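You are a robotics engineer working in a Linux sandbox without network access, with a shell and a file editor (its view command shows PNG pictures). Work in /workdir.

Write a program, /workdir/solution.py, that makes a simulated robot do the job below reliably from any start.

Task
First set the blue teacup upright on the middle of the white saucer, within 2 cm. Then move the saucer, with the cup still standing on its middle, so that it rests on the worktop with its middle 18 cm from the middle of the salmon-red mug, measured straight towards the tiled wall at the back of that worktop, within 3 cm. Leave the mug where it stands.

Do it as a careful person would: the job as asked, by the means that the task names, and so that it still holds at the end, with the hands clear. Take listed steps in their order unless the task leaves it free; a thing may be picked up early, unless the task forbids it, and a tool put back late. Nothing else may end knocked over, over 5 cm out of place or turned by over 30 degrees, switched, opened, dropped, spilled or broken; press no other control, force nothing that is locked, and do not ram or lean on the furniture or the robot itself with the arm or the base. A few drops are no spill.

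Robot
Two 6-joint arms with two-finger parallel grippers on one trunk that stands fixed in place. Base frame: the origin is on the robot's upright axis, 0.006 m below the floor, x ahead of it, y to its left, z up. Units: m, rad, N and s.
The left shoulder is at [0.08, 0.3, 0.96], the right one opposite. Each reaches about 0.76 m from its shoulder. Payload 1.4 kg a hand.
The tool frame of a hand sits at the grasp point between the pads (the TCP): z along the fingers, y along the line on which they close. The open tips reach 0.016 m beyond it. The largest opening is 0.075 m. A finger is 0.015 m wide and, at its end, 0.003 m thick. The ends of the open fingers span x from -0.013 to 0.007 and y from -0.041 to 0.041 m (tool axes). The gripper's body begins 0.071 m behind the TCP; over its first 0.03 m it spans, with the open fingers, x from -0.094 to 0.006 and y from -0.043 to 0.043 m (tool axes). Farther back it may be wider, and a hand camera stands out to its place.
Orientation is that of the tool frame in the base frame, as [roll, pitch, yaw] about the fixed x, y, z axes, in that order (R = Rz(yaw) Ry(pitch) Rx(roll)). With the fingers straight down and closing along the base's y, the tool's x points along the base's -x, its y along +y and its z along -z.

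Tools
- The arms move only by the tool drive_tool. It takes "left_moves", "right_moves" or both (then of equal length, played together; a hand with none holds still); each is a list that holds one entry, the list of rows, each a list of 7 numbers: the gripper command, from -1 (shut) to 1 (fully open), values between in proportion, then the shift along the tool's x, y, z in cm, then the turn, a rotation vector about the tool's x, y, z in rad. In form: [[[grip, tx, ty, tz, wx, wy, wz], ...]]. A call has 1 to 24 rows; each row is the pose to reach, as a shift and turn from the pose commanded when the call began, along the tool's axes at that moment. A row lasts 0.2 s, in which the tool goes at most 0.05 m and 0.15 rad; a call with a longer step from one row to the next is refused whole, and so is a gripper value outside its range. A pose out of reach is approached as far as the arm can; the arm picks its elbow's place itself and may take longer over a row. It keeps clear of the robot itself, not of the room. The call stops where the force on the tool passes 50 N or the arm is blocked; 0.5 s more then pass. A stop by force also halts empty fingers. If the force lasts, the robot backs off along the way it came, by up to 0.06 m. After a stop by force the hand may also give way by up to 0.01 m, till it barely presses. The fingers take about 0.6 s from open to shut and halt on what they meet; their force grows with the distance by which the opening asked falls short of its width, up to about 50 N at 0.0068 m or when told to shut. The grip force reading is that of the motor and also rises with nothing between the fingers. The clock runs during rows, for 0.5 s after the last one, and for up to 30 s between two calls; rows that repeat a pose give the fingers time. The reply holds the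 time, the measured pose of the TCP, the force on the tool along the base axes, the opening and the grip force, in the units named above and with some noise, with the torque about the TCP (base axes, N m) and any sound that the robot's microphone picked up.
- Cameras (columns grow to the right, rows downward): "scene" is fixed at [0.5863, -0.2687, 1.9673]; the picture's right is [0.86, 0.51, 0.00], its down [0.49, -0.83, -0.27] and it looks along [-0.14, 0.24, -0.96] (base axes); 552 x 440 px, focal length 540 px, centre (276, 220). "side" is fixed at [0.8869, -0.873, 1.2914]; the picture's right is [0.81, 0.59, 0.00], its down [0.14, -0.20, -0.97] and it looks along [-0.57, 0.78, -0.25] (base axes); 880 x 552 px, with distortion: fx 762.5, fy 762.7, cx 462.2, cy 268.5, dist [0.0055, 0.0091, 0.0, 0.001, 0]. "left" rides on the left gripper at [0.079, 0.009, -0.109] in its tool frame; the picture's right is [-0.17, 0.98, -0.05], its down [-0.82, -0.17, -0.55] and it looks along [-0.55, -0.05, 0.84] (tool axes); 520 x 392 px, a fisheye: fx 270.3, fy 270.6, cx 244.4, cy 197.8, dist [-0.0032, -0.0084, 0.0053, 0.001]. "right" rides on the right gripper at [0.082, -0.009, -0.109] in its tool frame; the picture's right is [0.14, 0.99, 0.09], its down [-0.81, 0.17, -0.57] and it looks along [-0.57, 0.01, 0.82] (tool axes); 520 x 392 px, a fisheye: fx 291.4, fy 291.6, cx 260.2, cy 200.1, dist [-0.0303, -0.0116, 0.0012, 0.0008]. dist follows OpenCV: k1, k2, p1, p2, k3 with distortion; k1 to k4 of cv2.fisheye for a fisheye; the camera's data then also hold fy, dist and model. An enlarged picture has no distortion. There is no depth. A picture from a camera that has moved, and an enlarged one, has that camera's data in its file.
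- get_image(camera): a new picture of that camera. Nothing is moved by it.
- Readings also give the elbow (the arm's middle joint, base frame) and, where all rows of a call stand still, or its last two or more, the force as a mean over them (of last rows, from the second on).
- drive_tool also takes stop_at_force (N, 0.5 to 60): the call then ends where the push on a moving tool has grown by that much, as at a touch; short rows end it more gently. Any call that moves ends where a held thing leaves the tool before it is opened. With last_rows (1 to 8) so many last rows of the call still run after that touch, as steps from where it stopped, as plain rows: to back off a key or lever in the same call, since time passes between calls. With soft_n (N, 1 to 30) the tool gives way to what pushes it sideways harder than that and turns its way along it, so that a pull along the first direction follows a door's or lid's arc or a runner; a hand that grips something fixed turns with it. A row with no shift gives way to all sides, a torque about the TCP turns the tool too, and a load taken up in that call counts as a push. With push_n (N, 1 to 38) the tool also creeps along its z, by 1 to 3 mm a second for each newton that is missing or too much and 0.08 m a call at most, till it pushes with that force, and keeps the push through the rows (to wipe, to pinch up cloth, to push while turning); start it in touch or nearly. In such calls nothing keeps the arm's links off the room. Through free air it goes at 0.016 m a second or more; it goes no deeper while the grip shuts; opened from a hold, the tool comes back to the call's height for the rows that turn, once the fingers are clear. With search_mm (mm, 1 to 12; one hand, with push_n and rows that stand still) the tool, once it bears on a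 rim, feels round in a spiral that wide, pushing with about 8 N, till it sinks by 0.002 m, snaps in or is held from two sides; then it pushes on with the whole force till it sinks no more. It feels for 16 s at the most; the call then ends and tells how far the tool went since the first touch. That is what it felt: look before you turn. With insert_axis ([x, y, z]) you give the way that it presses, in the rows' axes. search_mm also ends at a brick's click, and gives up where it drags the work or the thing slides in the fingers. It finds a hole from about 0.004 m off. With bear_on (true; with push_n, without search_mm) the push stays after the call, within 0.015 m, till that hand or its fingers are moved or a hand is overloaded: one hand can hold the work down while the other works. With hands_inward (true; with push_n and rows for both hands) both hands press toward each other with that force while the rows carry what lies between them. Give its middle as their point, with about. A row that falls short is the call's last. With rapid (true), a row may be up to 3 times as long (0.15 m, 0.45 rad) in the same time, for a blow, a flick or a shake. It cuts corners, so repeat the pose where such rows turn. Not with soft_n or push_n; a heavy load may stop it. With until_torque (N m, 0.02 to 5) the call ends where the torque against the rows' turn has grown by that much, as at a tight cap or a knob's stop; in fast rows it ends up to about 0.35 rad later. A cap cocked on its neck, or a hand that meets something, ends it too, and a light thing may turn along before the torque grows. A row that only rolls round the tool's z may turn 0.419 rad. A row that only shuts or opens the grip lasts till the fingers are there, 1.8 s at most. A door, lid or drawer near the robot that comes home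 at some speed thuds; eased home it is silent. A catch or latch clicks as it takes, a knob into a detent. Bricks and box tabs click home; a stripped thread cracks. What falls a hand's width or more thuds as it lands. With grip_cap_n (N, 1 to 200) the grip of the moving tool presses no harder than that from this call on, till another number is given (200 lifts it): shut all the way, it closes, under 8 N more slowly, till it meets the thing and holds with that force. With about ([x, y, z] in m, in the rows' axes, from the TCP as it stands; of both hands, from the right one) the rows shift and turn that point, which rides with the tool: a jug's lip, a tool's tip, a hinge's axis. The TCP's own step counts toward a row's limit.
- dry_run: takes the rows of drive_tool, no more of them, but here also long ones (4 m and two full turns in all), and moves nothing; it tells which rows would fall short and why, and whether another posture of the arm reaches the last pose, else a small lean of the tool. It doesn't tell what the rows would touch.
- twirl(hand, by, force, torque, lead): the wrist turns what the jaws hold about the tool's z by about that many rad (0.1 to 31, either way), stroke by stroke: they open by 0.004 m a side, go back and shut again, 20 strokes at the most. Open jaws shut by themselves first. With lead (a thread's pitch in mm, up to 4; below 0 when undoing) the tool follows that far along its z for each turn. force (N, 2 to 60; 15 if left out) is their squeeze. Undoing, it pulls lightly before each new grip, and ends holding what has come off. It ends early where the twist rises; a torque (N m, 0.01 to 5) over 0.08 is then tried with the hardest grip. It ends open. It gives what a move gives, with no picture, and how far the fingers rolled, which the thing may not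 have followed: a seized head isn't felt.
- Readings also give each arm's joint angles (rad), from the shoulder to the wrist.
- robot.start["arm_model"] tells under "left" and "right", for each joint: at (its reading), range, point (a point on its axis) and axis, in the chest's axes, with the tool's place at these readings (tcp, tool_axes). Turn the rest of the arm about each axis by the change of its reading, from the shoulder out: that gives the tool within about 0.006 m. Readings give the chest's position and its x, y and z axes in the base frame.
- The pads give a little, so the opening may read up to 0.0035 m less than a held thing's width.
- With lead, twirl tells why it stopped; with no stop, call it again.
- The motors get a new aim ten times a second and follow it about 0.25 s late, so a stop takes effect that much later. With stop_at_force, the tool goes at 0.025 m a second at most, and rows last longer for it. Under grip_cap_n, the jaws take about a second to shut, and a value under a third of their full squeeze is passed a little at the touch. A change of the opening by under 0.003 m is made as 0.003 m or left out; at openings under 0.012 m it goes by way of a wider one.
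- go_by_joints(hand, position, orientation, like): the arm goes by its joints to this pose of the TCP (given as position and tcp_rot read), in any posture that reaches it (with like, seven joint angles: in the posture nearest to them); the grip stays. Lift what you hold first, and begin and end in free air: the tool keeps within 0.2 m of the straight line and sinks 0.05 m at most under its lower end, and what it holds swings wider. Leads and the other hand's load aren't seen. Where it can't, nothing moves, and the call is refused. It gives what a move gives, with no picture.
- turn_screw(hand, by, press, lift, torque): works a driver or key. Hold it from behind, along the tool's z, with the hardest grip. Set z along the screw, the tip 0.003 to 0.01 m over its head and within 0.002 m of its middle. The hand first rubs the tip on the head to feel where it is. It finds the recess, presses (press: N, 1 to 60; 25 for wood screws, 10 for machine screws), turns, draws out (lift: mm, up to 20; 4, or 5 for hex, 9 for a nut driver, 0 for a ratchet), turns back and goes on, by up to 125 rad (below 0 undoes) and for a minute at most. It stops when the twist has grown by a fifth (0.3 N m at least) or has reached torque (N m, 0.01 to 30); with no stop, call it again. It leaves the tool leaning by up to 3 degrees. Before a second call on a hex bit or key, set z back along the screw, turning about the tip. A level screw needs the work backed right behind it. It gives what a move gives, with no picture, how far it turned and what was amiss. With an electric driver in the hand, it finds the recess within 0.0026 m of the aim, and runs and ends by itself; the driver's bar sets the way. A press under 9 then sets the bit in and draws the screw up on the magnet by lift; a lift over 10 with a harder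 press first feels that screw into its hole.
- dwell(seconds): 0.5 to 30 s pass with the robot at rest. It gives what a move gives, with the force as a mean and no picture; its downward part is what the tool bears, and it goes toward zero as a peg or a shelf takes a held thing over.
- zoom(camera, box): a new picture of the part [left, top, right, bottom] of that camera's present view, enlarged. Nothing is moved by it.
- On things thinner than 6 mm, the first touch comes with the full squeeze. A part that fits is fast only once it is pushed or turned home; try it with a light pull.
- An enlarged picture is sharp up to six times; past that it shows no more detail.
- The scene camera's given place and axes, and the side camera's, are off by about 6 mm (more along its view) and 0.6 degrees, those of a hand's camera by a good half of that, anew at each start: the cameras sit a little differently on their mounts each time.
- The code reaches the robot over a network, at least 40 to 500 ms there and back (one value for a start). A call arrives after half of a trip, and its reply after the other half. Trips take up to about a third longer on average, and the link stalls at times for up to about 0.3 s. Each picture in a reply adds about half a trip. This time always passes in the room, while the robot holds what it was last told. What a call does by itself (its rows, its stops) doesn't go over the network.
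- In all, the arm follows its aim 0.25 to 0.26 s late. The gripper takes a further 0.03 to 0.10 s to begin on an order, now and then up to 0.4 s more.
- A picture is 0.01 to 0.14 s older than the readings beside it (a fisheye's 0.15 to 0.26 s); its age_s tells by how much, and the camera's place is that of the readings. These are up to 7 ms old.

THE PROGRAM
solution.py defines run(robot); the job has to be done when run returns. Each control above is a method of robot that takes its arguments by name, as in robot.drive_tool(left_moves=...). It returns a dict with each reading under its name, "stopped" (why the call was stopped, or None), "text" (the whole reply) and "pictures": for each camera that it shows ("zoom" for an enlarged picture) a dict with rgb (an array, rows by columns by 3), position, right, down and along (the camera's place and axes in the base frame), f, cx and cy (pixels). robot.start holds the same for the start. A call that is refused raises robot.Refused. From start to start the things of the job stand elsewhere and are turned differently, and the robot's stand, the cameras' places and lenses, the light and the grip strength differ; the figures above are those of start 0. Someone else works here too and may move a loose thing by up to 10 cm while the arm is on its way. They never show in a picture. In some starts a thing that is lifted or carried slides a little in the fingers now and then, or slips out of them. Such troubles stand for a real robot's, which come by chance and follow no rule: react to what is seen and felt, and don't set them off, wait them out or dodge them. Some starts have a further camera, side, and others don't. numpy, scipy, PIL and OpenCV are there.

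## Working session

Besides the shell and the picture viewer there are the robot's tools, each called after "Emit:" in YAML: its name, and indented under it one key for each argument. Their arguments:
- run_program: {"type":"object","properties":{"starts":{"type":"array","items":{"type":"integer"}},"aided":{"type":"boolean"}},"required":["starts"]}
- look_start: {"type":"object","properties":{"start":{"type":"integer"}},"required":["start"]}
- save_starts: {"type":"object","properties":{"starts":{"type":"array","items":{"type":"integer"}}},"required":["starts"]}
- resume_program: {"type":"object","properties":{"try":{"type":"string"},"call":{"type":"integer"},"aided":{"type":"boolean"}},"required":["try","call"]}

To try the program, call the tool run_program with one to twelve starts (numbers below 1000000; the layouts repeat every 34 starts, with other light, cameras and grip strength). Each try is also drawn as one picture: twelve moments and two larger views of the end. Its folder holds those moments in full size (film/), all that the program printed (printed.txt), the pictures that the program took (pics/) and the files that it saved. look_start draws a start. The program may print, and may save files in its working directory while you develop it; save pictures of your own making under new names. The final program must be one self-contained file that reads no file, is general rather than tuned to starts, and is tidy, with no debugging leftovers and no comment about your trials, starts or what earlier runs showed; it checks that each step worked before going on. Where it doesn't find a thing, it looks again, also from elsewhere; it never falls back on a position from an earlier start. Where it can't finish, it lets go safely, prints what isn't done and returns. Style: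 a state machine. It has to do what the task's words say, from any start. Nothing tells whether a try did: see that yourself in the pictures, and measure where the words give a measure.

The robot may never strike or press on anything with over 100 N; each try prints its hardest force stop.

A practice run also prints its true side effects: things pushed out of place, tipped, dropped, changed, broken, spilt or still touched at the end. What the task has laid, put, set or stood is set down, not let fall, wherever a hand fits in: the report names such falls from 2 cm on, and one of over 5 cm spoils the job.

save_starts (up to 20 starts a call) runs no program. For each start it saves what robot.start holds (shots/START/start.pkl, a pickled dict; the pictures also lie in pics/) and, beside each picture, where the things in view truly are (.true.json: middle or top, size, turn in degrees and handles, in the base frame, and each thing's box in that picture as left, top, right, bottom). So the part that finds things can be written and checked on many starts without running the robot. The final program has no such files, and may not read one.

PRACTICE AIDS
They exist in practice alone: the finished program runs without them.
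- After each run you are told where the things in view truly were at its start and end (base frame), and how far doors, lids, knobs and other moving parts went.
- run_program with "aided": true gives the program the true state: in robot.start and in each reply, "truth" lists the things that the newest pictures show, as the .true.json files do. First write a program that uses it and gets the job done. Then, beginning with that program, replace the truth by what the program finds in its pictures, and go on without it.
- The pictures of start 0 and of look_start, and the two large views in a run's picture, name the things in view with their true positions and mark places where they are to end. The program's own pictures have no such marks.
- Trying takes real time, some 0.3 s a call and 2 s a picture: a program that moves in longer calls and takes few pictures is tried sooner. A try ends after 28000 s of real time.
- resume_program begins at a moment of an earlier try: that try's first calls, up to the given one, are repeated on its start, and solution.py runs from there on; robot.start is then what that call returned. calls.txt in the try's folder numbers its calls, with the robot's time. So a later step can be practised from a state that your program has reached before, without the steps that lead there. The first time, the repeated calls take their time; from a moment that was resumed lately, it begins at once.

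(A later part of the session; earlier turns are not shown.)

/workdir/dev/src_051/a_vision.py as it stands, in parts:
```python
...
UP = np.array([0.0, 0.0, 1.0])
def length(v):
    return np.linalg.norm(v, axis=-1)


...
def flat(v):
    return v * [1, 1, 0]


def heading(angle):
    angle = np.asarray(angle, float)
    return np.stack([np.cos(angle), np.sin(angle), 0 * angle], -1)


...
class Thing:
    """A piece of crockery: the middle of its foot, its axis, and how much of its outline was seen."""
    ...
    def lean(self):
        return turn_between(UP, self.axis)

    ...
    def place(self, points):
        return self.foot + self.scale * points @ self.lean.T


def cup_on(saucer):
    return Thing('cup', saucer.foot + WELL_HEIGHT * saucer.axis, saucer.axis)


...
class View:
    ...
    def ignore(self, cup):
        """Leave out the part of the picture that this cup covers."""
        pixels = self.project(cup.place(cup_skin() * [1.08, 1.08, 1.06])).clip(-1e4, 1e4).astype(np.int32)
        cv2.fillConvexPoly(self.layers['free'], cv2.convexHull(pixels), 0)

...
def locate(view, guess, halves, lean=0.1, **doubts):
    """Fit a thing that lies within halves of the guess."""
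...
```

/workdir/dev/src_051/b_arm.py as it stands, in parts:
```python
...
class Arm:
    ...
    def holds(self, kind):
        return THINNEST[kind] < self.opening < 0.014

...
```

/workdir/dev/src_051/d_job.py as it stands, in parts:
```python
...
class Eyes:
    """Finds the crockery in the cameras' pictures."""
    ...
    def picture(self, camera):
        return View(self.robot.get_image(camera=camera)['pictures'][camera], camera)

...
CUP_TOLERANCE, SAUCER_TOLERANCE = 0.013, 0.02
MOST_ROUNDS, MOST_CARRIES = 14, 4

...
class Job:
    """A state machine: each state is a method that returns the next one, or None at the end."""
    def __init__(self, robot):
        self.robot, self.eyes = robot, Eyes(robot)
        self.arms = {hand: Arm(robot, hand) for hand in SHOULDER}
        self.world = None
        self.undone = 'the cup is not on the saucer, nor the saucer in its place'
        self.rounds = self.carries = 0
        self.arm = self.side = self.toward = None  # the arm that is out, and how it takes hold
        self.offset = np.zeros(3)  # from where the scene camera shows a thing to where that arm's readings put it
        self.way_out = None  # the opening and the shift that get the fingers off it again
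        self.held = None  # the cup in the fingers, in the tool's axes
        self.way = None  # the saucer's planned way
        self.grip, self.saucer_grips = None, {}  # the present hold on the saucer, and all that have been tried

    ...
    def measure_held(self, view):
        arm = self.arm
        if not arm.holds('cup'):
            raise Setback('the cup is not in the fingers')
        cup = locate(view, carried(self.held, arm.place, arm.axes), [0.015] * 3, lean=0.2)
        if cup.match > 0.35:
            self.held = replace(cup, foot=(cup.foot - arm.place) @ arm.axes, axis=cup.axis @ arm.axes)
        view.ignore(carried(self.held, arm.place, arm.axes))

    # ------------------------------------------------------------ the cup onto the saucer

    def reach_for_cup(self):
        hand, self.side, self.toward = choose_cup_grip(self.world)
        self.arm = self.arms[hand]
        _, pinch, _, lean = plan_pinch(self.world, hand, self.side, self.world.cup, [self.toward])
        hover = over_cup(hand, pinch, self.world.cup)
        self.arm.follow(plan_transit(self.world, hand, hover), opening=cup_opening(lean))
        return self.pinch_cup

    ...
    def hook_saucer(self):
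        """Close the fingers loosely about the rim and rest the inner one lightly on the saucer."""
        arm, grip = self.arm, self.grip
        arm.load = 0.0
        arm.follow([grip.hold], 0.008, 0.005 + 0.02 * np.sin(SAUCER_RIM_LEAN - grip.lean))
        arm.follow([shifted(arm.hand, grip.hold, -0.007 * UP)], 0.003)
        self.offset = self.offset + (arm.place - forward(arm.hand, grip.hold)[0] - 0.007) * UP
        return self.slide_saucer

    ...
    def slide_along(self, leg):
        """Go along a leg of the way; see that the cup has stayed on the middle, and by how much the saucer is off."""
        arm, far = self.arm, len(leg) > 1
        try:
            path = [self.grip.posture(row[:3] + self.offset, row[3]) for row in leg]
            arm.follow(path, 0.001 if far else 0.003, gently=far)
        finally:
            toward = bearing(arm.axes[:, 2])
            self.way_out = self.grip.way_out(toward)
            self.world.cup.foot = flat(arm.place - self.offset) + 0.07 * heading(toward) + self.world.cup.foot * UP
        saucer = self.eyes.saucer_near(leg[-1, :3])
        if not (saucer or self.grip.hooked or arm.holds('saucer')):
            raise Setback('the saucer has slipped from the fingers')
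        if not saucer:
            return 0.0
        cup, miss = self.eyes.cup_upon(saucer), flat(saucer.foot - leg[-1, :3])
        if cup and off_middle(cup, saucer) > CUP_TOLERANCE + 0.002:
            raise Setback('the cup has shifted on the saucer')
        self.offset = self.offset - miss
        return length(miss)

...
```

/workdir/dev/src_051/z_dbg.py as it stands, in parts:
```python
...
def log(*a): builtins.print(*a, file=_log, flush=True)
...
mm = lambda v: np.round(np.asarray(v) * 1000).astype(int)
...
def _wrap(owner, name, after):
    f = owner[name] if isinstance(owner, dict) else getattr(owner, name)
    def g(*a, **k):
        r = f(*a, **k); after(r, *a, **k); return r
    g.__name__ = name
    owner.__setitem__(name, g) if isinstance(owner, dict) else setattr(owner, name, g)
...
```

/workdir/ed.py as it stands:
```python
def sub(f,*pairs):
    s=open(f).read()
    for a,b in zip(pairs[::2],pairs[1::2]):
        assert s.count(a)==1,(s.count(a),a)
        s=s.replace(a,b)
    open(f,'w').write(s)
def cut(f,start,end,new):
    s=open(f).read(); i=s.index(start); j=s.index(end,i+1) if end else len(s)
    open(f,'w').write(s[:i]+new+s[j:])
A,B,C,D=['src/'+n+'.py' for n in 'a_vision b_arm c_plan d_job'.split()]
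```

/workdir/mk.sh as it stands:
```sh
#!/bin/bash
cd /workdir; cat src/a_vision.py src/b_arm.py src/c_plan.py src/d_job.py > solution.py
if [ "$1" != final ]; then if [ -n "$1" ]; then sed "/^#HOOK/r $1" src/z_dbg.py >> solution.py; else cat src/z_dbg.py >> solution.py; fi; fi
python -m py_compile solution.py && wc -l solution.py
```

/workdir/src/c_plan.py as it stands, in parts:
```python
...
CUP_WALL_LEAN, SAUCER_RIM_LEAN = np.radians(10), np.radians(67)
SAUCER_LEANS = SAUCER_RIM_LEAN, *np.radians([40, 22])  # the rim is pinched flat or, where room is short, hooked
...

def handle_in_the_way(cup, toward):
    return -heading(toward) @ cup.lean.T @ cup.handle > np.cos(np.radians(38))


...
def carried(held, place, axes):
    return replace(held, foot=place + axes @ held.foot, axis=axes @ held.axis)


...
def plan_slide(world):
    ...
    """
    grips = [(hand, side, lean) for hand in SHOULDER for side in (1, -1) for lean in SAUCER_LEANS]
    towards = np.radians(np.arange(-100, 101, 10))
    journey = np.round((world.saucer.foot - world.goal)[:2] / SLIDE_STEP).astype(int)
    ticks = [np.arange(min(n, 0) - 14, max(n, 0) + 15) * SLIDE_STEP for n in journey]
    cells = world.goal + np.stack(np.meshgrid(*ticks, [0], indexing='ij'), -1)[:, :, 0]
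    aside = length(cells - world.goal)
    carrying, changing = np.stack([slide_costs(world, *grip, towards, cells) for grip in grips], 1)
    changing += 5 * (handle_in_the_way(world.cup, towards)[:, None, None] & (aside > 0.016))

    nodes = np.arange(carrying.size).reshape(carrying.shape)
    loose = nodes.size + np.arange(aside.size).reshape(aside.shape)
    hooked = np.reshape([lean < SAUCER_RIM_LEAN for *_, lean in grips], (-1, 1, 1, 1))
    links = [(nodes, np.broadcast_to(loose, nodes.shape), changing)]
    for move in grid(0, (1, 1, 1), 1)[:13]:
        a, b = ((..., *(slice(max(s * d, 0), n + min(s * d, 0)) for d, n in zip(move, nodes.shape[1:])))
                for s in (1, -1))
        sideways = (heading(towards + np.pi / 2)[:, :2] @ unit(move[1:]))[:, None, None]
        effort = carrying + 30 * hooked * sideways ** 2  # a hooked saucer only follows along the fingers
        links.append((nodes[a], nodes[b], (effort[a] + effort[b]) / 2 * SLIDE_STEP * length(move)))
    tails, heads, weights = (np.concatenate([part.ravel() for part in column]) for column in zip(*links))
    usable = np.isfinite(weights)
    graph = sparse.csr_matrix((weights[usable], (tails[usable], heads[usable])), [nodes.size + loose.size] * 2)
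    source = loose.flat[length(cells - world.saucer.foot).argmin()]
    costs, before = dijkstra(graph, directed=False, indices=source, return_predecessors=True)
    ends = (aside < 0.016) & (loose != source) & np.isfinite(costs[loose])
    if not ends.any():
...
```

```bash
cd /workdir && python - <<'EOF'
from ed import *
sub(C,
"""def handle_in_the_way(cup, toward):
    return -heading(toward) @ cup.lean.T @ cup.handle > np.cos(np.radians(38))
""",
"""def handle_in_the_way(cup, toward, within=38):
    \"\"\"Whether the cup's handle points to within so many degrees of fingers that come with this heading.\"\"\"
    return -heading(toward) @ cup.lean.T @ cup.handle > np.cos(np.radians(within))
""",
"""    changing += 5 * (handle_in_the_way(world.cup, towards)[:, None, None] & (aside > 0.016))
""",
"""    hooked = np.reshape([lean < SAUCER_RIM_LEAN for *_, lean in grips], (-1, 1, 1, 1))
    for within, cost in ((38, 1), (np.where(hooked, 38, 25), 4)):
        changing += cost * (handle_in_the_way(world.cup, towards[:, None, None], within) & (aside > 0.016))
""",
"""    hooked = np.reshape([lean < SAUCER_RIM_LEAN for *_, lean in grips], (-1, 1, 1, 1))
    links""","    links",
"effort = carrying + 30 * hooked * sideways ** 2  #","effort = carrying + hooked * (6 + 30 * sideways ** 2)  #")
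sub(D,
"self.rounds = self.carries = 0","self.rounds = self.carries = self.saucer_slips = 0",
"""        view.ignore(carried(self.held, arm.place, arm.axes))

""",
"""        view.ignore(carried(self.held, arm.place, arm.axes))

    def saucer_in_hand(self, foot):
        \"\"\"Whether the fingers feel a pinched saucer, or the hand's camera shows a hooked one's cup at this place.\"\"\"
        if not self.grip.hooked:
            return self.arm.holds('saucer')
        expected = cup_on(Thing('saucer', foot + self.offset))
        cup = locate(self.eyes.picture(self.arm.hand), expected, [0.02] * 3)
        return cup.match > 0.4 and length(flat(cup.mouth - expected.mouth)) < 0.03

""",
"""rest the inner one lightly on the saucer.\"\"\"
        arm, grip = self.arm, self.grip
        arm.load = 0.0
""",
"""rest the inner one on the saucer, more firmly after a slip.\"\"\"
        arm, grip = self.arm, self.grip
        arm.load, press = 0.0, min(0.007 + 0.008 * self.saucer_slips, 0.022)
""",
"grip.hold, -0.007 * UP)], 0.003)","grip.hold, -press * UP)], 0.003)",
"grip.hold)[0] - 0.007) * UP","grip.hold)[0] - press) * UP",
"""        if not (saucer or self.grip.hooked or arm.holds('saucer')):
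""",
"""        if not (saucer or self.saucer_in_hand(leg[-1, :3])):
            self.saucer_slips += 1
""")
EOF
cat > dev/h_hook.py <<'EOF'
_ps=plan_slide; _cnt=[0]
def plan_slide(world):
    _cnt[0]+=1
    d={1:-0.08,2:-0.08,3:0.06,4:-0.06}.get(_cnt[0])
    if d is None: return _ps(world)
    t=np.radians(10 if _cnt[0]<3 else -10); feet=world.saucer.foot+np.linspace(0,d,6)[:,None]*heading(t)
    return 'left',-1,SAUCER_LEANS[2],np.c_[feet,[t]*6]
_wrap(Job,'saucer_in_hand',lambda r,s,f:log('!! in hand',r,mm(f+s.offset)))
EOF
./mk.sh dev/h_hook.py; grep -n "==" runs/052_start261/log.txt | head -14;  OMP_NUM_THREADS=1 python t24.py 8 13 18 19 21 22 28 30 32 33 | cut -c1-170 | tail -n +2
```

```text
1292 solution.py
2:== survey call 3 t=4.9 
13:== reach_for_cup call 7 t=4.9 
15:== pinch_cup call 9 t=16.9 ('left', 1, -20, 0)
20:== withdraw call 12 t=19.1 
22:== survey call 14 t=26.1 
33:== reach_for_cup call 18 t=26.1 
35:== pinch_cup call 20 t=37.6 ('left', -1, -25, 0)
44:== carry_cup call 28 t=51.0 
49:== place_cup call 32 t=59.3 
60:== let_go call 40 t=70.9 
63:== withdraw call 42 t=74.8 
65:== survey call 44 t=80.0 
73:== reach_for_saucer call 47 t=80.0 
75:== straddle_rim call 49 t=89.8 ('left', -1, 10, 22)

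8  | r1 -30>60 H30  h -180
8  | r1 10>60 H25  h 165
13  | l1 -30>-40 H30 | r-1 40>50  h -180
13  | r-1 -10>50 H25  h -165
13  | r-1 10>50 H25  h 165
18  | r-1 40>50 H25  h -165
19  | r-1 30>60 H30  h -180
19  | r1 -10>70 H25  h -165
21  | l1 -40>-40 | r-1 40>60 | l1 -40>-10 W22 push0 pull69 side56  h -180
21  | l-1 -30>-30 | r-1 -10>60 H25 | l1 -30>-10 W22 push0 pull82 side52  h -165
21  | l-1 -30>-10 | l-1 0>20 | l1 -50>-20 W40 push0 pull71 side82 | l1 -30>-10 W22 push0 pull75 side39  h -150
21  | l1 -10>0 | r-1 -10>30 | l1 -50>-20 W40 push0 pull69 side61 | l1 -30>-10 W22 push0 pull75 side39  h -135
21  | l-1 -30>20 | l1 -50>-20 W40 push0 pull71 side82 | l1 -30>-10 W22 push0 pull75 side39  h -120 -105 -90 -75 -60 -45 -30 -15 0 15 30
21  | l-1 -30>20 | l1 -50>-20 H35 W40 push0 pull71 side82 | l1 -30>-10 H25 W22 push0 pull75 side39  h 45
21  | l-1 -30>20 | l1 -50>-20 H20 W40 push0 pull71 side82 | l1 -30>-10 H10 W22 push0 pull75 side39  h 60
21  | l-1 -30>20 | l1 -50>-10 H5 W40 push0 pull86 side126 | l1 -10>-10 H5 W22 push0 pull47 side7  h 75
21  | l-1 -30>20 | l1 -50>0 H10 W40 push26 pull67 side148 | l1 10>-10 H0 W22 push0 pull89 side11  h 90
21  | l1 -10>0 | r-1 -10>70 | l1 -30>-10 W22 push2 pull50 side51  h 105
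21  | l1 -10>0 | r-1 -10>60 | l1 -30>-10 W22 push0 pull82 side52  h 120
21  | r1 0>0 | r-1 0>60 | l1 -30>-10 W22 push0 pull82 side52  h 135
21  | r1 10>10 | r-1 10>60 | l1 -30>-10 W22 push0 pull82 side52  h 150
21  | l1 -40>-60 H25 | r-1 10>60 | l1 -30>-10 W22 push0 pull82 side52  h 165
22  | r1 30>60 H30  h -180
22  | r1 -10>60 H25  h -165
28  | r1 30>60 H30  h -180
28  | r-1 -10>50 H25  h -165
28  | r1 10>60 H25  h 165
30  | r1 -30>70 H30  h -180
30  | r-1 10>60 H25  h 165
32  | r1 -30>60 H30  h -180
32  | r1 -20>60 H25  h 135
32  | r1 0>60 H30  h 150
32  | r1 -20>60 H5  h 165
33  | r-1 0>60 H30  h -150
 240 cases; hooked 24 handle 26
```

Emit:
resume_program:
  try: "052_start261"
  call: 44
  aided: true

```text
start 261: the program ran to its end; ended at 288 s after 115 calls; force stops 0; side effects: none; picture: runs/053_start261/film.png
truly, at the start (base frame, m): teacup middle [0.728, -0.051, 0.94], turned -82.0 degrees; saucer middle [0.56, 0.049, 0.919], turned 169.0 degrees; deep worktop top [0.865, 0.041, 0.91], turned -83.0 degrees; top drawer unit drawer middle [0.589, -0.326, 0.778], slid to 0.0 (shut 0.0, open 0.475); mug middle [0.446, 0.243, 0.958], turned 97.0 degrees; trivet middle [0.659, -0.268, 0.918], turned -74.0 degrees; second drawer unit drawer middle [0.589, -0.326, 0.635], slid to 0.0 (shut 0.0, open 0.475)
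truly, at the end (base frame, m): teacup middle [0.62, 0.241, 0.947], turned -17.0 degrees; saucer middle [0.617, 0.246, 0.919], turned -126.0 degrees; deep worktop top [0.865, 0.041, 0.91], turned -83.0 degrees; mug middle [0.446, 0.243, 0.958], turned 97.0 degrees; top drawer unit drawer middle [0.589, -0.326, 0.778], slid to 0.0 (shut 0.0, open 0.475); trivet middle [0.659, -0.268, 0.918], turned -74.0 degrees
truly, parts that move: top drawer unit drawer slides from 0 (shut) to 475 (open) mm: 0 at the start, 0 to 0 on the way, 0 at the end; second drawer unit drawer slides from 0 (shut) to 475 (open) mm: 0 at the start, 0 to 0 on the way, 0 at the end; right crockery cupboard door turns from 0 (shut) to 108 (open) degrees: 0 at the start, 0 to 0 on the way, 0 at the end
```

```bash
cd /workdir && cat > sl.sh <<'EOF'
#!/bin/bash
awk '/== straddle_rim/{p=1} /== let_go/{p=0} (p && (/ go / || /== strad/ || /shut/)) || /!!/ || /Trace|Error/' $1/log.txt | cut -c1-135
EOF
chmod +x sl.sh; ./sl.sh $(ls -d runs/053*)
```

```text
== straddle_rim call 7 t=93.1 ('left', -1, 10, 22)
  9 go [478  36 967] err[ 0 -1 -4] b26 e0.62 L0.0 o0.0301 T[556  54 947]y-81t0 S[560  49 919]y169t0
  11 go [483  36 947] err[0 0 0] b26 e0.70 L0.0 o0.0301 T[556  54 947]y-81t0 S[560  49 919]y169t0
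  12 go [486  35 945] err[ 1 -1  2] b27 e0.71 L0.0 o0.0194 T[556  54 947]y-81t0 S[560  49 919]y169t0
  13 go [486  35 944] err[ 1 -1  9] b27 e0.72 L0.0 o0.0191 T[556  54 947]y-81t0 S[560  49 920]y169t0
  14 go [486  35 944] err[ 1 -1  7] b27 e0.72 L0.0 o0.0191 T[556  54 947]y-81t0 S[560  49 920]y169t0
  16 go [419  22 946] err[12  0  8] b28 e1.05 L0.0 o0.0194 T[495  51 947]y-75t0 S[499  46 919]y176t0
  18 go [401  13 947] err[12  2  8] b28 e1.06 L0.0 o0.0196 T[479  47 947]y-71t0 S[483  43 919]y180t0
== straddle_rim call 27 t=129.4 ('left', -1, 10, 22)
  29 go [402  30 970] err[0 1 0] b26 e1.03 L0.0 o0.0295 T[479  47 947]y-71t0 S[483  43 919]y180t0
  31 go [407  29 946] err[ 0 -1  0] b26 e1.10 L0.0 o0.0295 T[479  47 947]y-71t0 S[483  43 919]y180t0
  32 go [411  30 944] err[ 1 -1  2] b27 e1.10 L0.0 o0.0196 T[478  47 947]y-71t0 S[483  43 919]y180t0
  33 go [410  30 943] err[ 1 -1  9] b27 e1.11 L0.0 o0.0196 T[478  47 947]y-71t0 S[483  43 920]y180t0
  34 go [411  30 943] err[ 1 -1  7] b27 e1.11 L0.0 o0.0196 T[478  47 947]y-71t0 S[483  43 920]y180t0
  36 go [342  18 945] err[11  1  8] b28 e1.29 L0.0 o0.0198 T[418  44 947]y-66t0 S[423  40 919]y-176t0
  38 go [324  10 946] err[11  3  8] b28 e1.28 L0.0 o0.0198 T[402  39 947]y-65t0 S[407  36 919]y-174t0
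== straddle_rim call 47 t=165.2 ('left', -1, -10, 22)
  49 go [328  52 970] err[ 0 -1 -1] b26 e1.53 L0.0 o0.0297 T[402  39 947]y-65t0 S[407  36 919]y-174t0
  51 go [335  50 945] err[ 0  0 -1] b26 e1.59 L0.0 o0.0297 T[402  39 947]y-65t0 S[407  36 919]y-174t0
  52 go [339  50 943] err[ 3 -1  2] b27 e1.60 L0.0 o0.0189 T[402  39 947]y-65t0 S[407  36 919]y-174t0
  53 go [339  50 943] err[ 3 -1  9] b27 e1.60 L0.0 o0.0187 T[402  39 947]y-65t0 S[407  36 920]y-174t0
  54 go [339  50 943] err[ 3 -1  7] b27 e1.60 L0.0 o0.0189 T[402  39 947]y-65t0 S[407  36 920]y-174t0
  56 go [391  42 942] err[-5  3  7] b26 e1.42 L0.0 o0.0189 T[448  31 947]y-69t0 S[454  26 919]y-178t0
  58 go [405  40 942] err[-4  1  7] b26 e1.36 L0.0 o0.0189 T[462  28 947]y-71t0 S[467  23 919]y-179t0
== straddle_rim call 67 t=200.3 ('left', -1, -10, 22)
  69 go [388  41 970] err[1 1 1] b26 e1.34 L0.0 o0.0299 T[462  28 947]y-71t0 S[467  23 919]y-179t0
  71 go [394  37 946] err[ 0 -1  0] b26 e1.39 L0.0 o0.0299 T[462  28 947]y-71t0 S[467  23 919]y-179t0
  72 go [398  36 944] err[ 2 -1  3] b27 e1.39 L0.0 o0.0189 T[461  28 947]y-71t0 S[467  23 919]y-179t0
  73 go [398  36 943] err[ 2 -2  9] b27 e1.40 L0.0 o0.0189 T[461  28 947]y-71t0 S[467  23 919]y-180t0
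  74 go [398  36 943] err[ 2 -1  7] b27 e1.40 L0.0 o0.0189 T[461  28 947]y-71t0 S[467  23 919]y-180t0
  76 go [349  42 947] err[12 -6 10] b29 e1.60 L0.0 o0.0191 T[426  39 947]y-65t0 S[432  34 919]y-174t0
  78 go [314  48 938] err[1 1 1] b26 e1.66 L0.0 o0.0189 T[425  40 947]y-65t0 S[431  35 919]y-174t0
== straddle_rim call 88 t=240.2 ('right', 1, 30, 67)
  90 go [351 -20 926] err[-1  0 -1] b67 e2.34 L0.0 o0.0251 T[425  40 947]y-65t0 S[431  35 919]y-174t0
  92 go [381  -7 926] err[ 0  1 -1] b67 e2.24 L0.0 o0.0251 T[425  40 947]y-65t0 S[431  35 919]y-174t0
  93 go [380  -8 925] err[-1  0 -1] b67 e2.24 L0.0 o0.0079 T[425  40 947]y-65t0 S[431  35 919]y-174t0
  94 shut200 [379  -8 924] o0.0022 T[425  40 947]y-65t0 S[431  35 920]y-174t0
  96 go [380  -9 924] err[-2 -1 -2] b65 e2.23 L0.0 o0.0022 T[425  40 947]y-65t0 S[431  35 920]y-174t0
  98 go [480 -40 923] err[-5  4 -4] b65 e2.04 L0.0 o0.0022 T[494  27 947]y-33t0 S[502  26 920]y-142t0
  100 go [587  -3 924] err[-3  0 -3] b66 e1.40 L0.0 o0.0022 T[593  63 947]y-24t0 S[602  63 920]y-134t0
  102 go [634  81 925] err[ 5 -8 -1] b65 e0.89 L0.0 o0.0022 T[643 146 947]y-26t0 S[652 146 920]y-136t0
  104 go [608 179 926] err[ 7 -9  0] b65 e0.36 L0.0 o0.0022 T[608 245 947]y-17t0 S[617 246 920]y-126t0
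!! Done: the cup stands on the saucer, and the saucer behind the mug.
!! END cup [-9 -1] t0 saucer [-10   0] t=286.1
```

```bash
cd /workdir && cat > dev/h_hook.py <<'EOF'
_ps=plan_slide; _cnt=[0]
_P={1:(-0.07,-0.8,2,-1),2:(-0.07,1,2,-1),3:(0.07,1,2,1),4:(-0.07,2,2,1),5:(0.07,2,2,-1),6:(0.08,0.5,2,-1),7:(-0.07,1,1,1),8:(0.07,0.5,2,1),9:(-0.07,2,1,1)}
def plan_slide(world):
    _cnt[0]+=1
    if _cnt[0] not in _P: return _ps(world)
    d,_,k,side=_P[_cnt[0]]
    t=np.radians(-10 if k==2 else -25); feet=world.saucer.foot+np.linspace(0,d,6)[:,None]*heading(t)
    return 'left',side,SAUCER_LEANS[k],np.c_[feet,[t]*6]
_hs=Job.hook_saucer
def _h(s):
    s.saucer_slips=_P.get(_cnt[0],(0,0))[1]; log('!! slips',s.saucer_slips); return _hs(s)
Job.hook_saucer=_h
Eyes.saucer_near=lambda s,f:None
_wrap(Job,'saucer_in_hand',lambda r,s,f:log('!! in hand',r,mm(f+s.offset)))
EOF
./mk.sh dev/h_hook.py
```

```text
1298 solution.py
```

Emit:
resume_program:
  try: "052_start261"
  call: 44
  aided: true

```text
start 261: the program ran to its end; ended at 457 s after 198 calls; force stops 0; side effects: none; picture: runs/054_start261/film.png
truly, at the start (base frame, m): teacup middle [0.728, -0.051, 0.94], turned -82.0 degrees; saucer middle [0.56, 0.049, 0.919], turned 169.0 degrees; deep worktop top [0.865, 0.041, 0.91], turned -83.0 degrees; top drawer unit drawer middle [0.589, -0.326, 0.778], slid to 0.0 (shut 0.0, open 0.475); mug middle [0.446, 0.243, 0.958], turned 97.0 degrees; trivet middle [0.659, -0.268, 0.918], turned -74.0 degrees; second drawer unit drawer middle [0.589, -0.326, 0.635], slid to 0.0 (shut 0.0, open 0.475)
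truly, at the end (base frame, m): teacup middle [0.631, 0.229, 0.947], turned -72.0 degrees; saucer middle [0.618, 0.241, 0.919], turned 177.0 degrees; deep worktop top [0.865, 0.041, 0.91], turned -83.0 degrees; mug middle [0.446, 0.243, 0.958], turned 97.0 degrees; top drawer unit drawer middle [0.589, -0.326, 0.778], slid to 0.0 (shut 0.0, open 0.475); trivet middle [0.659, -0.268, 0.918], turned -74.0 degrees
truly, parts that move: top drawer unit drawer slides from 0 (shut) to 475 (open) mm: 0 at the start, 0 to 0 on the way, 0 at the end; second drawer unit drawer slides from 0 (shut) to 475 (open) mm: 0 at the start, 0 to 0 on the way, 0 at the end; right crockery cupboard door turns from 0 (shut) to 108 (open) degrees: 0 at the start, 0 to 0 on the way, 0 at the end
```

```bash
cd /workdir && ./sl.sh runs/054* | awk '/straddle/{n=0} {n++} n!=2 && n!=3 && n!=4'; grep -B1 "in hand" runs/054*/log.txt | grep -v '^--'
```

```text
== straddle_rim call 7 t=92.9 ('left', -1, -10, 22)
  12 go [490  63 944] err[ 2 -1  3] b26 e1.10 L0.0 o0.0191 T[556  54 947]y-81t0 S[560  49 919]y169t0
  13 go [490  62 944] err[ 2 -1  3] b26 e1.10 L0.0 o0.0194 T[556  54 947]y-81t0 S[560  49 919]y169t0
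  14 go [489  64 945] err[1 0 1] b26 e1.10 L0.0 o0.0191 T[556  54 947]y-81t0 S[560  49 919]y169t0
!! in hand True [560  46 927]
  16 go [419  75 942] err[ 0 -1 -1] b25 e1.43 L0.0 o0.0191 T[554  55 947]y-81t0 S[558  49 919]y170t0
!! in hand False [491  58 927]
!! slide_saucer: the saucer has slipped from the fingers
== straddle_rim call 26 t=126.8 ('left', -1, -10, 22)
  31 go [488  64 944] err[1 0 3] b26 e1.11 L0.0 o0.0196 T[554  55 947]y-81t0 S[558  49 919]y170t0
  32 go [491  63 942] err[ 4 -2 15] b28 e1.14 L0.0 o0.0196 T[555  54 947]y-82t0 S[559  49 919]y168t0
  33 go [491  63 942] err[ 4 -2 15] b28 e1.14 L0.0 o0.0196 T[555  54 947]y-83t0 S[559  49 920]y168t0
!! in hand True [559  47 910]
  35 go [432  72 938] err[14 -5 12] b29 e1.48 L0.0 o0.0194 T[544  57 947]y-81t0 S[549  52 919]y170t0
!! in hand False [490  59 910]
!! slide_saucer: the saucer has slipped from the fingers
== straddle_rim call 44 t=160.2 ('left', 1, -10, 22)
  49 go [480  54 939] err[3 0 1] b25 e1.30 L0.0 o0.0191 T[544  57 947]y-81t0 S[548  52 919]y170t0
  50 go [484  50 937] err[ 6 -4 14] b26 e1.32 L0.0 o0.0191 T[544  58 947]y-78t0 S[550  53 919]y173t0
  51 go [484  50 937] err[ 6 -3 15] b26 e1.33 L0.0 o0.0191 T[545  58 947]y-77t0 S[550  53 919]y174t0
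!! in hand True [551  47 904]
  53 go [543  35 938] err[-3 -7 15] b25 e0.90 L0.0 o0.0194 T[602  41 947]y-77t0 S[608  36 919]y174t0
!! in hand True [620  35 904]
== straddle_rim call 63 t=195.9 ('left', 1, -10, 22)
  68 go [538  36 940] err[2 0 1] b25 e0.92 L0.0 o0.0194 T[602  41 947]y-77t0 S[608  36 919]y174t0
  69 go [545  30 937] err[ 8 -6 19] b28 e0.99 L0.0 o0.0194 T[604  41 947]y-72t0 S[610  36 919]y179t0
  70 go [545  31 936] err[ 8 -5 22] b28 e1.00 L0.0 o0.0196 T[604  41 947]y-72t0 S[610  36 919]y179t0
!! in hand True [610  30 898]
  72 go [490  42 935] err[23 -7 21] b31 e1.40 L0.0 o0.0191 T[588  43 947]y-72t0 S[594  38 919]y178t0
!! in hand False [541  42 898]
!! slide_saucer: the saucer has slipped from the fingers
== straddle_rim call 82 t=232.5 ('left', -1, -10, 22)
  87 go [524  52 944] err[ 3 -1  2] b26 e0.86 L0.0 o0.0189 T[587  43 947]y-72t0 S[593  39 919]y178t0
  88 go [527  52 941] err[ 6 -1 21] b29 e0.92 L0.0 o0.0191 T[588  42 947]y-74t0 S[594  37 920]y176t0
  89 go [527  52 941] err[ 6 -1 22] b29 e0.93 L0.0 o0.0191 T[588  42 947]y-74t0 S[594  37 919]y176t0
!! in hand True [594  35 903]
  91 go [583  42 940] err[-5  0 22] b28 e0.28 L0.0 o0.0191 T[641  34 947]y-77t0 S[646  29 919]y174t0
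!! in hand True [663  22 903]
== straddle_rim call 101 t=269.7 ('left', -1, -10, 22)
  106 go [576  44 945] err[2 1 2] b27 e0.26 L0.0 o0.0191 T[641  34 947]y-77t0 S[646  29 919]y174t0
  107 go [576  43 944] err[ 2  1 12] b27 e0.27 L0.0 o0.0191 T[641  34 947]y-77t0 S[646  28 919]y174t0
  108 go [576  43 944] err[ 2  1 11] b27 e0.26 L0.0 o0.0194 T[641  34 947]y-77t0 S[646  28 919]y174t0
!! in hand True [646  25 916]
  110 go [610  50 941] err[ 9 -9 29] b31 e0.24 L0.0 o0.0198 T[679  33 947]y-67t0 S[675  31 919]y169t0
!! in hand False [725  11 916]
!! slide_saucer: the saucer has slipped from the fingers
== straddle_rim call 120 t=306.0 ('left', 1, -25, 40)
  125 go [608  52 939] err[0 1 0] b42 e1.02 L0.0 o0.0136 T[679  33 947]y-67t0 S[675  31 919]y169t0
  126 go [613  50 935] err[ 5 -1 12] b44 e1.05 L0.0 o0.0139 T[679  33 947]y-66t0 S[675  31 919]y170t0
  127 go [613  49 935] err[ 6 -2 14] b45 e1.06 L0.0 o0.0139 T[679  33 947]y-66t0 S[676  31 919]y170t0
!! in hand True [677  26 903]
  129 go [557  76 937] err[12 -4 16] b46 e1.48 L0.0 o0.0139 T[626  50 947]y-71t0 S[623  48 919]y165t0
!! in hand True [614  55 903]
== straddle_rim call 139 t=341.8 ('left', 1, -10, 22)
  144 go [552  50 940] err[1 1 1] b25 e0.86 L0.0 o0.0196 T[626  50 947]y-71t0 S[623  48 919]y165t0
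  145 go [556  47 938] err[ 4 -2 10] b26 e0.88 L0.0 o0.0194 T[627  51 947]y-70t0 S[623  48 919]y167t0
  146 go [556  48 938] err[ 4 -2 11] b26 e0.89 L0.0 o0.0196 T[627  51 947]y-70t0 S[623  48 919]y167t0
!! in hand True [625  43 910]
  148 go [603  38 938] err[-8 -4 14] b25 e0.24 L0.0 o0.0187 T[675  31 947]y-86t0 S[666  33 919]y162t0
!! in hand True [694  31 910]
== straddle_rim call 158 t=377.6 ('left', 1, -25, 40)
  163 go [601  52 939] err[0 0 0] b42 e1.07 L0.0 o0.0145 T[677  30 947]y-86t0 S[668  32 919]y163t0
  164 go [607  50 934] err[ 7 -3 17] b45 e1.11 L0.0 o0.0145 T[678  30 947]y-85t0 S[669  32 919]y163t0
  165 go [608  49 933] err[ 7 -3 21] b46 e1.13 L0.0 o0.0145 T[678  30 947]y-85t0 S[669  32 919]y163t0
!! in hand True [670  27 894]
  167 go [554  75 935] err[16 -7 23] b48 e1.53 L0.0 o0.0145 T[626  47 947]y-89t0 S[617  49 919]y159t0
!! in hand True [607  56 894]
== straddle_rim call 177 t=417.2 ('right', -1, 40, 67)
  183 shut200 [569   6 927] o0.0024 T[626  47 947]y-90t1 S[617  49 920]y159t1
  185 go [570   6 927] err[0 0 1] b67 e1.53 L0.0 o0.0024 T[627  48 947]y-90t0 S[618  50 919]y159t0
!! in hand True [626  48 905]
  186 go [560  58 928] err[ 7 -8  1] b67 e1.47 L0.0 o0.0024 T[619  96 947]y-92t0 S[611  99 919]y156t0
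!! in hand True [609 108 905]
  187 go [560 133 928] err[ 8 -8  2] b67 e1.21 L0.0 o0.0024 T[620 171 947]y-92t0 S[611 174 919]y157t0
!! in hand True [608 184 905]
  188 go [585 183 930] err[ 2 -3  4] b67 e0.44 L0.0 o0.0024 T[627 241 947]y-72t0 S[618 241 919]y177t0
!! in hand True [622 244 905]
!! Done: the cup stands on the saucer, and the saucer behind the mug.
!! END cup [9 0] t0 saucer [-9 -5] t=455.4
  15 fit cup [555  50 929] ax[-3.  0.] s1.000 m0.74
!! in hand True [560  46 927]
  17 fit cup [492  76 944] ax[ 4. -4.] s1.000 m0.30
!! in hand False [491  58 927]
  34 fit cup [553  50 928] ax[-3.  0.] s1.000 m0.73
!! in hand True [559  47 910]
  36 fit cup [541  51 931] ax[-4.  1.] s1.000 m0.66
!! in hand False [490  59 910]
  52 fit cup [549  51 924] ax[-3. -2.] s1.000 m0.56
!! in hand True [551  47 904]
  54 fit cup [608  37 923] ax[-3. -3.] s1.000 m0.58
!! in hand True [620  35 904]
  71 fit cup [608  35 924] ax[-3. -2.] s1.000 m0.56
!! in hand True [610  30 898]
  73 fit cup [522   1 901] ax[5. 3.] s1.000 m0.28
!! in hand False [541  42 898]
  90 fit cup [586  39 928] ax[-3.  0.] s1.000 m0.66
!! in hand True [594  35 903]
  92 fit cup [647  24 925] ax[-4.  2.] s1.000 m0.45
!! in hand True [663  22 903]
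  109 fit cup [638  29 929] ax[-3.  0.] s1.000 m0.56
!! in hand True [646  25 916]
  111 fit cup [698  19 921] ax[-5. -0.] s1.000 m0.34
!! in hand False [725  11 916]
  128 fit cup [681  24 925] ax[-3. -1.] s1.000 m0.63
!! in hand True [677  26 903]
  130 fit cup [629  45 926] ax[-4. -0.] s1.000 m0.62
!! in hand True [614  55 903]
  147 fit cup [631  46 924] ax[-3. -3.] s1.000 m0.66
!! in hand True [625  43 910]
  149 fit cup [677  25 925] ax[-3. -2.] s1.000 m0.62
!! in hand True [694  31 910]
  166 fit cup [680  22 924] ax[-3. -1.] s1.000 m0.67
!! in hand True [670  27 894]
  168 fit cup [629  43 925] ax[-3. -1.] s1.000 m0.65
!! in hand True [607  56 894]
  185 go [570   6 927] err[0 0 1] b67 e1.53 L0.0 o0.0024 T[627  48 947]y-90t0 S[618  50 919]y159t0
!! in hand True [626  48 905]
  186 go [560  58 928] err[ 7 -8  1] b67 e1.47 L0.0 o0.0024 T[619  96 947]y-92t0 S[611  99 919]y156t0
!! in hand True [609 108 905]
  187 go [560 133 928] err[ 8 -8  2] b67 e1.21 L0.0 o0.0024 T[620 171 947]y-92t0 S[611 174 919]y157t0
!! in hand True [608 184 905]
  188 go [585 183 930] err[ 2 -3  4] b67 e0.44 L0.0 o0.0024 T[627 241 947]y-72t0 S[618 241 919]y177t0
!! in hand True [622 244 905]
```

```bash
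cd /workdir && python - <<'EOF'
from ed import *
sub(D,
"self.rounds = self.carries = self.saucer_slips = 0","self.rounds = self.carries = 0",
"""rest the inner one on the saucer, more firmly after a slip.\"\"\"
        arm, grip = self.arm, self.grip
        arm.load, press = 0.0, min(0.007 + 0.008 * self.saucer_slips, 0.022)
""",
"""rest the inner one lightly on the saucer.\"\"\"
        arm, grip = self.arm, self.grip
        arm.load = 0.0
""",
"grip.hold, -press * UP)], 0.003)","grip.hold, -0.007 * UP)], 0.003)",
"grip.hold)[0] - press) * UP","grip.hold)[0] - 0.007) * UP",
"            self.saucer_slips += 1\n","",
"MOST_ROUNDS, MOST_CARRIES = 14, 4","MOST_ROUNDS, MOST_CARRIES = 18, 4")
EOF
cat > dev/h_hand.py <<'EOF'
_wrap(Job,'saucer_in_hand',lambda r,s,f:log('!! in hand',r,mm(f+s.offset)))
_wrap(globals(),'plan_slide',lambda r,w:log('!! handle off',round(float(np.degrees(np.arccos(-heading(r[3][0,3])@w.cup.handle))))))
EOF
./mk.sh dev/h_hand.py; diff -r dev/src_051 src
```

```text
1285 solution.py
diff -r dev/src_051/c_plan.py src/c_plan.py
88,89c88,90
< def handle_in_the_way(cup, toward):
<     return -heading(toward) @ cup.lean.T @ cup.handle > np.cos(np.radians(38))
---
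> def handle_in_the_way(cup, toward, within=38):
>     """Whether the cup's handle points to within so many degrees of fingers that come with this heading."""
>     return -heading(toward) @ cup.lean.T @ cup.handle > np.cos(np.radians(within))
213c214,216
<     changing += 5 * (handle_in_the_way(world.cup, towards)[:, None, None] & (aside > 0.016))
---
>     hooked = np.reshape([lean < SAUCER_RIM_LEAN for *_, lean in grips], (-1, 1, 1, 1))
>     for within, cost in ((38, 1), (np.where(hooked, 38, 25), 4)):
>         changing += cost * (handle_in_the_way(world.cup, towards[:, None, None], within) & (aside > 0.016))
217d219
<     hooked = np.reshape([lean < SAUCER_RIM_LEAN for *_, lean in grips], (-1, 1, 1, 1))
223c225
<         effort = carrying + 30 * hooked * sideways ** 2  # a hooked saucer only follows along the fingers
---
>         effort = carrying + hooked * (6 + 30 * sideways ** 2)  # a hooked saucer only follows along the fingers
diff -r dev/src_051/d_job.py src/d_job.py
96c96
< MOST_ROUNDS, MOST_CARRIES = 14, 4
---
> MOST_ROUNDS, MOST_CARRIES = 18, 4
201a202,209
>     def saucer_in_hand(self, foot):
>         """Whether the fingers feel a pinched saucer, or the hand's camera shows a hooked one's cup at this place."""
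>         if not self.grip.hooked:
>             return self.arm.holds('saucer')
>         expected = cup_on(Thing('saucer', foot + self.offset))
>         cup = locate(self.eyes.picture(self.arm.hand), expected, [0.02] * 3)
>         return cup.match > 0.4 and length(flat(cup.mouth - expected.mouth)) < 0.03
> 
362c370
<         if not (saucer or self.grip.hooked or arm.holds('saucer')):
---
>         if not (saucer or self.saucer_in_hand(leg[-1, :3])):
```

Emit:
run_program:
  starts: [261,259]
  aided: true

```text
start 261: the program ran to its end; ended at 119 s after 63 calls; force stops 0; side effects: none; picture: runs/055_start261/film.png
truly, at the start (base frame, m): teacup middle [0.728, -0.051, 0.94], turned -82.0 degrees; saucer middle [0.56, 0.049, 0.919], turned 169.0 degrees; deep worktop top [0.865, 0.041, 0.91], turned -83.0 degrees; top drawer unit drawer middle [0.589, -0.326, 0.778], slid to 0.0 (shut 0.0, open 0.475); mug middle [0.446, 0.243, 0.958], turned 97.0 degrees; trivet middle [0.659, -0.268, 0.918], turned -74.0 degrees; second drawer unit drawer middle [0.589, -0.326, 0.635], slid to 0.0 (shut 0.0, open 0.475)
truly, at the end (base frame, m): teacup middle [0.63, 0.244, 0.947], turned -44.0 degrees; saucer middle [0.623, 0.254, 0.919], turned -159.0 degrees; deep worktop top [0.865, 0.041, 0.91], turned -83.0 degrees; mug middle [0.446, 0.243, 0.958], turned 97.0 degrees; top drawer unit drawer middle [0.589, -0.326, 0.778], slid to 0.0 (shut 0.0, open 0.475); trivet middle [0.659, -0.268, 0.918], turned -74.0 degrees
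truly, parts that move: top drawer unit drawer slides from 0 (shut) to 475 (open) mm: 0 at the start, 0 to 0 on the way, 0 at the end; second drawer unit drawer slides from 0 (shut) to 475 (open) mm: 0 at the start, 0 to 0 on the way, 0 at the end

start 259: the program ran to its end; ended at 255 s after 126 calls; force stops 0; side effects: none; picture: runs/055_start259/film.png
truly, at the start (base frame, m): teacup middle [0.671, -0.026, 0.934], turned -102.0 degrees; saucer middle [0.515, -0.142, 0.913], turned 89.0 degrees; deep worktop top [0.874, -0.013, 0.903], turned -84.0 degrees; kitchen roll middle [0.442, 0.409, 1.021], turned 173.0 degrees; bag of flour middle [0.502, -0.457, 0.997], turned 164.0 degrees; top drawer unit drawer middle [0.591, -0.376, 0.772], slid to 0.0 (shut 0.0, open 0.475); mug middle [0.437, 0.203, 0.952], turned 96.0 degrees; second drawer unit drawer middle [0.591, -0.376, 0.628], slid to 0.0 (shut 0.0, open 0.475); trivet middle [0.691, -0.234, 0.912], turned -74.0 degrees; teaspoon middle [0.698, -0.433, 0.91], turned 17.0 degrees; condiment bottle middle [0.551, 0.048, 1.02], turned 19.0 degrees
truly, at the end (base frame, m): teacup middle [0.631, 0.191, 0.94], turned -35.0 degrees; saucer middle [0.618, 0.199, 0.913], turned -175.0 degrees; deep worktop top [0.874, -0.013, 0.903], turned -84.0 degrees; kitchen roll middle [0.44, 0.409, 1.021], turned 171.0 degrees; mug middle [0.437, 0.203, 0.952], turned 96.0 degrees; bag of flour middle [0.502, -0.457, 0.997], turned 164.0 degrees; condiment bottle middle [0.551, 0.048, 1.02], turned 19.0 degrees; lid middle [0.551, 0.048, 1.131], turned 19.0 degrees
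truly, parts that move: top drawer unit drawer slides from 0 (shut) to 475 (open) mm: 0 at the start, 0 to 0 on the way, 0 at the end; second drawer unit drawer slides from 0 (shut) to 475 (open) mm: 0 at the start, 0 to 0 on the way, 0 at the end
```

```bash
cd /workdir && for d in runs/055*; do echo $d; ./sl.sh $d; done
```

```text
runs/055_start259
!! handle off 58
== straddle_rim call 38 t=79.2 ('right', -1, -10, 67)
  40 go [ 416 -117  920] err[ 0  0 -2] b66 e2.39 L0.0 o0.024 T[ 514 -144  940]y-130t0 S[ 515 -142  913]y89t0
  42 go [ 448 -124  921] err[1 0 0] b66 e2.33 L0.0 o0.024 T[ 514 -144  940]y-130t0 S[ 515 -142  913]y89t0
  43 go [ 447 -124  920] err[ 0  0 -1] b66 e2.33 L0.0 o0.0063 T[ 514 -144  940]y-130t0 S[ 515 -142  913]y89t0
  44 shut200 [ 448 -124  920] o0.0018 T[ 514 -144  940]y-130t0 S[ 515 -142  913]y89t0
  46 go [ 447 -124  921] err[-1 -1  0] b66 e2.32 L0.0 o0.0018 T[ 514 -144  941]y-130t0 S[ 515 -142  913]y89t0
  48 go [522 -61 921] err[ 0 -1  0] b66 e1.90 L0.0 o0.0018 T[588 -81 940]y-130t0 S[589 -79 913]y89t0
  50 go [609 -40 924] err[ 0 -1  2] b66 e1.57 L0.0 o0.0018 T[680 -33 941]y-111t0 S[679 -31 913]y109t0
  52 go [676   0 926] err[1 0 5] b67 e0.62 L0.0 o0.0018 T[729  52 941]y-71t0 S[728  54 913]y149t0
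!! handle off 158
== straddle_rim call 62 t=133.8 ('left', 1, -50, 67)
  64 go [665 131 931] err[0 1 2] b69 e0.96 L0.0 o0.024 T[729  52 940]y-71t0 S[727  54 913]y149t0
  66 go [681 102 932] err[0 0 3] b69 e0.80 L0.0 o0.024 T[729  52 940]y-71t0 S[727  54 913]y149t0
  67 go [681 102 931] err[0 1 2] b69 e0.80 L0.0 o0.006 T[729  53 940]y-71t0 S[727  54 913]y149t0
  68 shut200 [683 102 931] o0.002 T[731  53 941]y-70t2 S[729  54 914]y149t2
  70 go [683 101 931] err[2 0 2] b70 e0.81 L0.0 o0.002 T[732  52 940]y-70t0 S[730  54 913]y150t0
  72 go [678 152 934] err[ 1 -2  5] b70 e1.24 L0.0 o0.002 T[743 119 940]y-51t0 S[741 120 913]y169t0
  74 go [677 158 933] err[ 1 -3  5] b70 e1.25 L0.0 o0.002 T[741 122 940]y-51t0 S[740 123 913]y169t0
!! handle off 156
== straddle_rim call 84 t=178.2 ('left', 1, -30, 40)
  86 go [664 170 952] err[-1 -1 -5] b42 e0.61 L0.0 o0.031 T[742 122 940]y-51t0 S[740 123 913]y169t0
  87 go [666 170 955] err[ 1 -1 -2] b43 e0.61 L0.5 o0.031 T[742 122 940]y-51t0 S[740 123 913]y169t0
  89 go [676 160 941] err[2 0 6] b44 e0.60 L0.5 o0.031 T[742 122 940]y-51t0 S[740 123 913]y169t0
  90 go [674 162 936] err[0 2 1] b43 e0.60 L-0.2 o0.031 T[742 122 940]y-51t0 S[740 123 913]y169t0
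  91 go [679 158 934] err[ 2 -1  3] b43 e0.56 L0.0 o0.014 T[741 122 940]y-51t0 S[740 123 913]y169t0
  92 go [682 159 934] err[ 5  0 10] b45 e0.58 L0.0 o0.014 T[744 120 940]y-52t0 S[742 121 913]y168t0
  93 go [680 159 934] err[3 0 6] b44 e0.58 L0.0 o0.014 T[743 121 940]y-51t0 S[741 122 913]y168t0
  95 go [617 180 934] err[ 6 -2  7] b45 e1.26 L0.0 o0.014 T[688 154 940]y-40t0 S[686 155 913]y-180t0
  97 go [612 184 934] err[ 6 -2  7] b45 e1.29 L0.0 o0.014 T[683 156 940]y-38t0 S[681 157 913]y-179t0
!! handle off 158
== straddle_rim call 107 t=222.2 ('left', 1, -20, 22)
  109 go [606 185 955] err[-1  0 -4] b25 e0.58 L0.0 o0.03 T[683 156 940]y-38t0 S[681 157 913]y-179t0
  111 go [612 180 932] err[ 2  0 -1] b26 e0.67 L0.0 o0.03 T[684 156 940]y-38t0 S[682 156 913]y-179t0
  112 go [614 178 935] err[ 3 -1  6] b26 e0.65 L0.0 o0.019 T[684 156 940]y-38t0 S[681 157 913]y-179t0
  113 go [619 178 934] err[ 7 -1 13] b28 e0.67 L0.0 o0.019 T[689 155 940]y-39t0 S[687 156 913]y-179t0
  114 go [619 178 934] err[ 7 -1  7] b28 e0.67 L0.0 o0.0192 T[689 155 940]y-38t0 S[687 155 913]y-179t0
  116 go [550 211 935] err[ 7 -3  7] b27 e1.27 L0.0 o0.019 T[622 194 940]y-32t0 S[620 194 913]y-172t0
  118 go [549 219 934] err[ 6 -4  7] b27 e1.28 L0.0 o0.019 T[620 198 940]y-35t0 S[618 199 913]y-175t0
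!! Done: the cup stands on the saucer, and the saucer behind the mug.
!! END cup [ 2 -1] t0 saucer [ 0 -3] t=252.9
runs/055_start261
!! handle off 62
== straddle_rim call 39 t=74.9 ('right', 1, 40, 67)
  41 go [492 -20 925] err[ 0  0 -1] b67 e2.01 L0.0 o0.0249 T[558  51 947]y-75t0 S[560  49 919]y169t0
  43 go [517   0 925] err[-1  0  0] b67 e1.87 L0.0 o0.0249 T[558  51 947]y-75t0 S[560  49 919]y169t0
  44 go [517  -1 923] err[-1  0 -3] b67 e1.87 L0.0 o0.0075 T[558  51 947]y-75t0 S[560  49 919]y169t0
  45 shut200 [517   0 922] o0.0026 T[558  51 947]y-75t0 S[560  49 919]y169t0
  47 go [518   0 922] err[-1  0 -3] b66 e1.86 L0.0 o0.0026 T[559  52 947]y-75t0 S[560  49 919]y170t0
  49 go [510  50 922] err[ 3 -9 -3] b67 e1.72 L0.0 o0.0026 T[556  97 947]y-77t0 S[558  95 919]y168t0
  51 go [546 134 923] err[ 1 -4 -2] b66 e1.30 L0.0 o0.0026 T[576 192 947]y-61t0 S[577 192 919]y-176t0
  53 go [610 186 924] err[-2  0 -1] b67 e0.50 L0.0 o0.0026 T[621 253 947]y-45t0 S[622 254 919]y-159t0
  55 go [611 185 925] err[-6  6 -1] b66 e0.47 L0.0 o0.0026 T[621 253 947]y-44t0 S[623 254 919]y-159t0
!! Done: the cup stands on the saucer, and the saucer behind the mug.
!! END cup [-2 -1] t0 saucer [-4  8] t=117.6
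```

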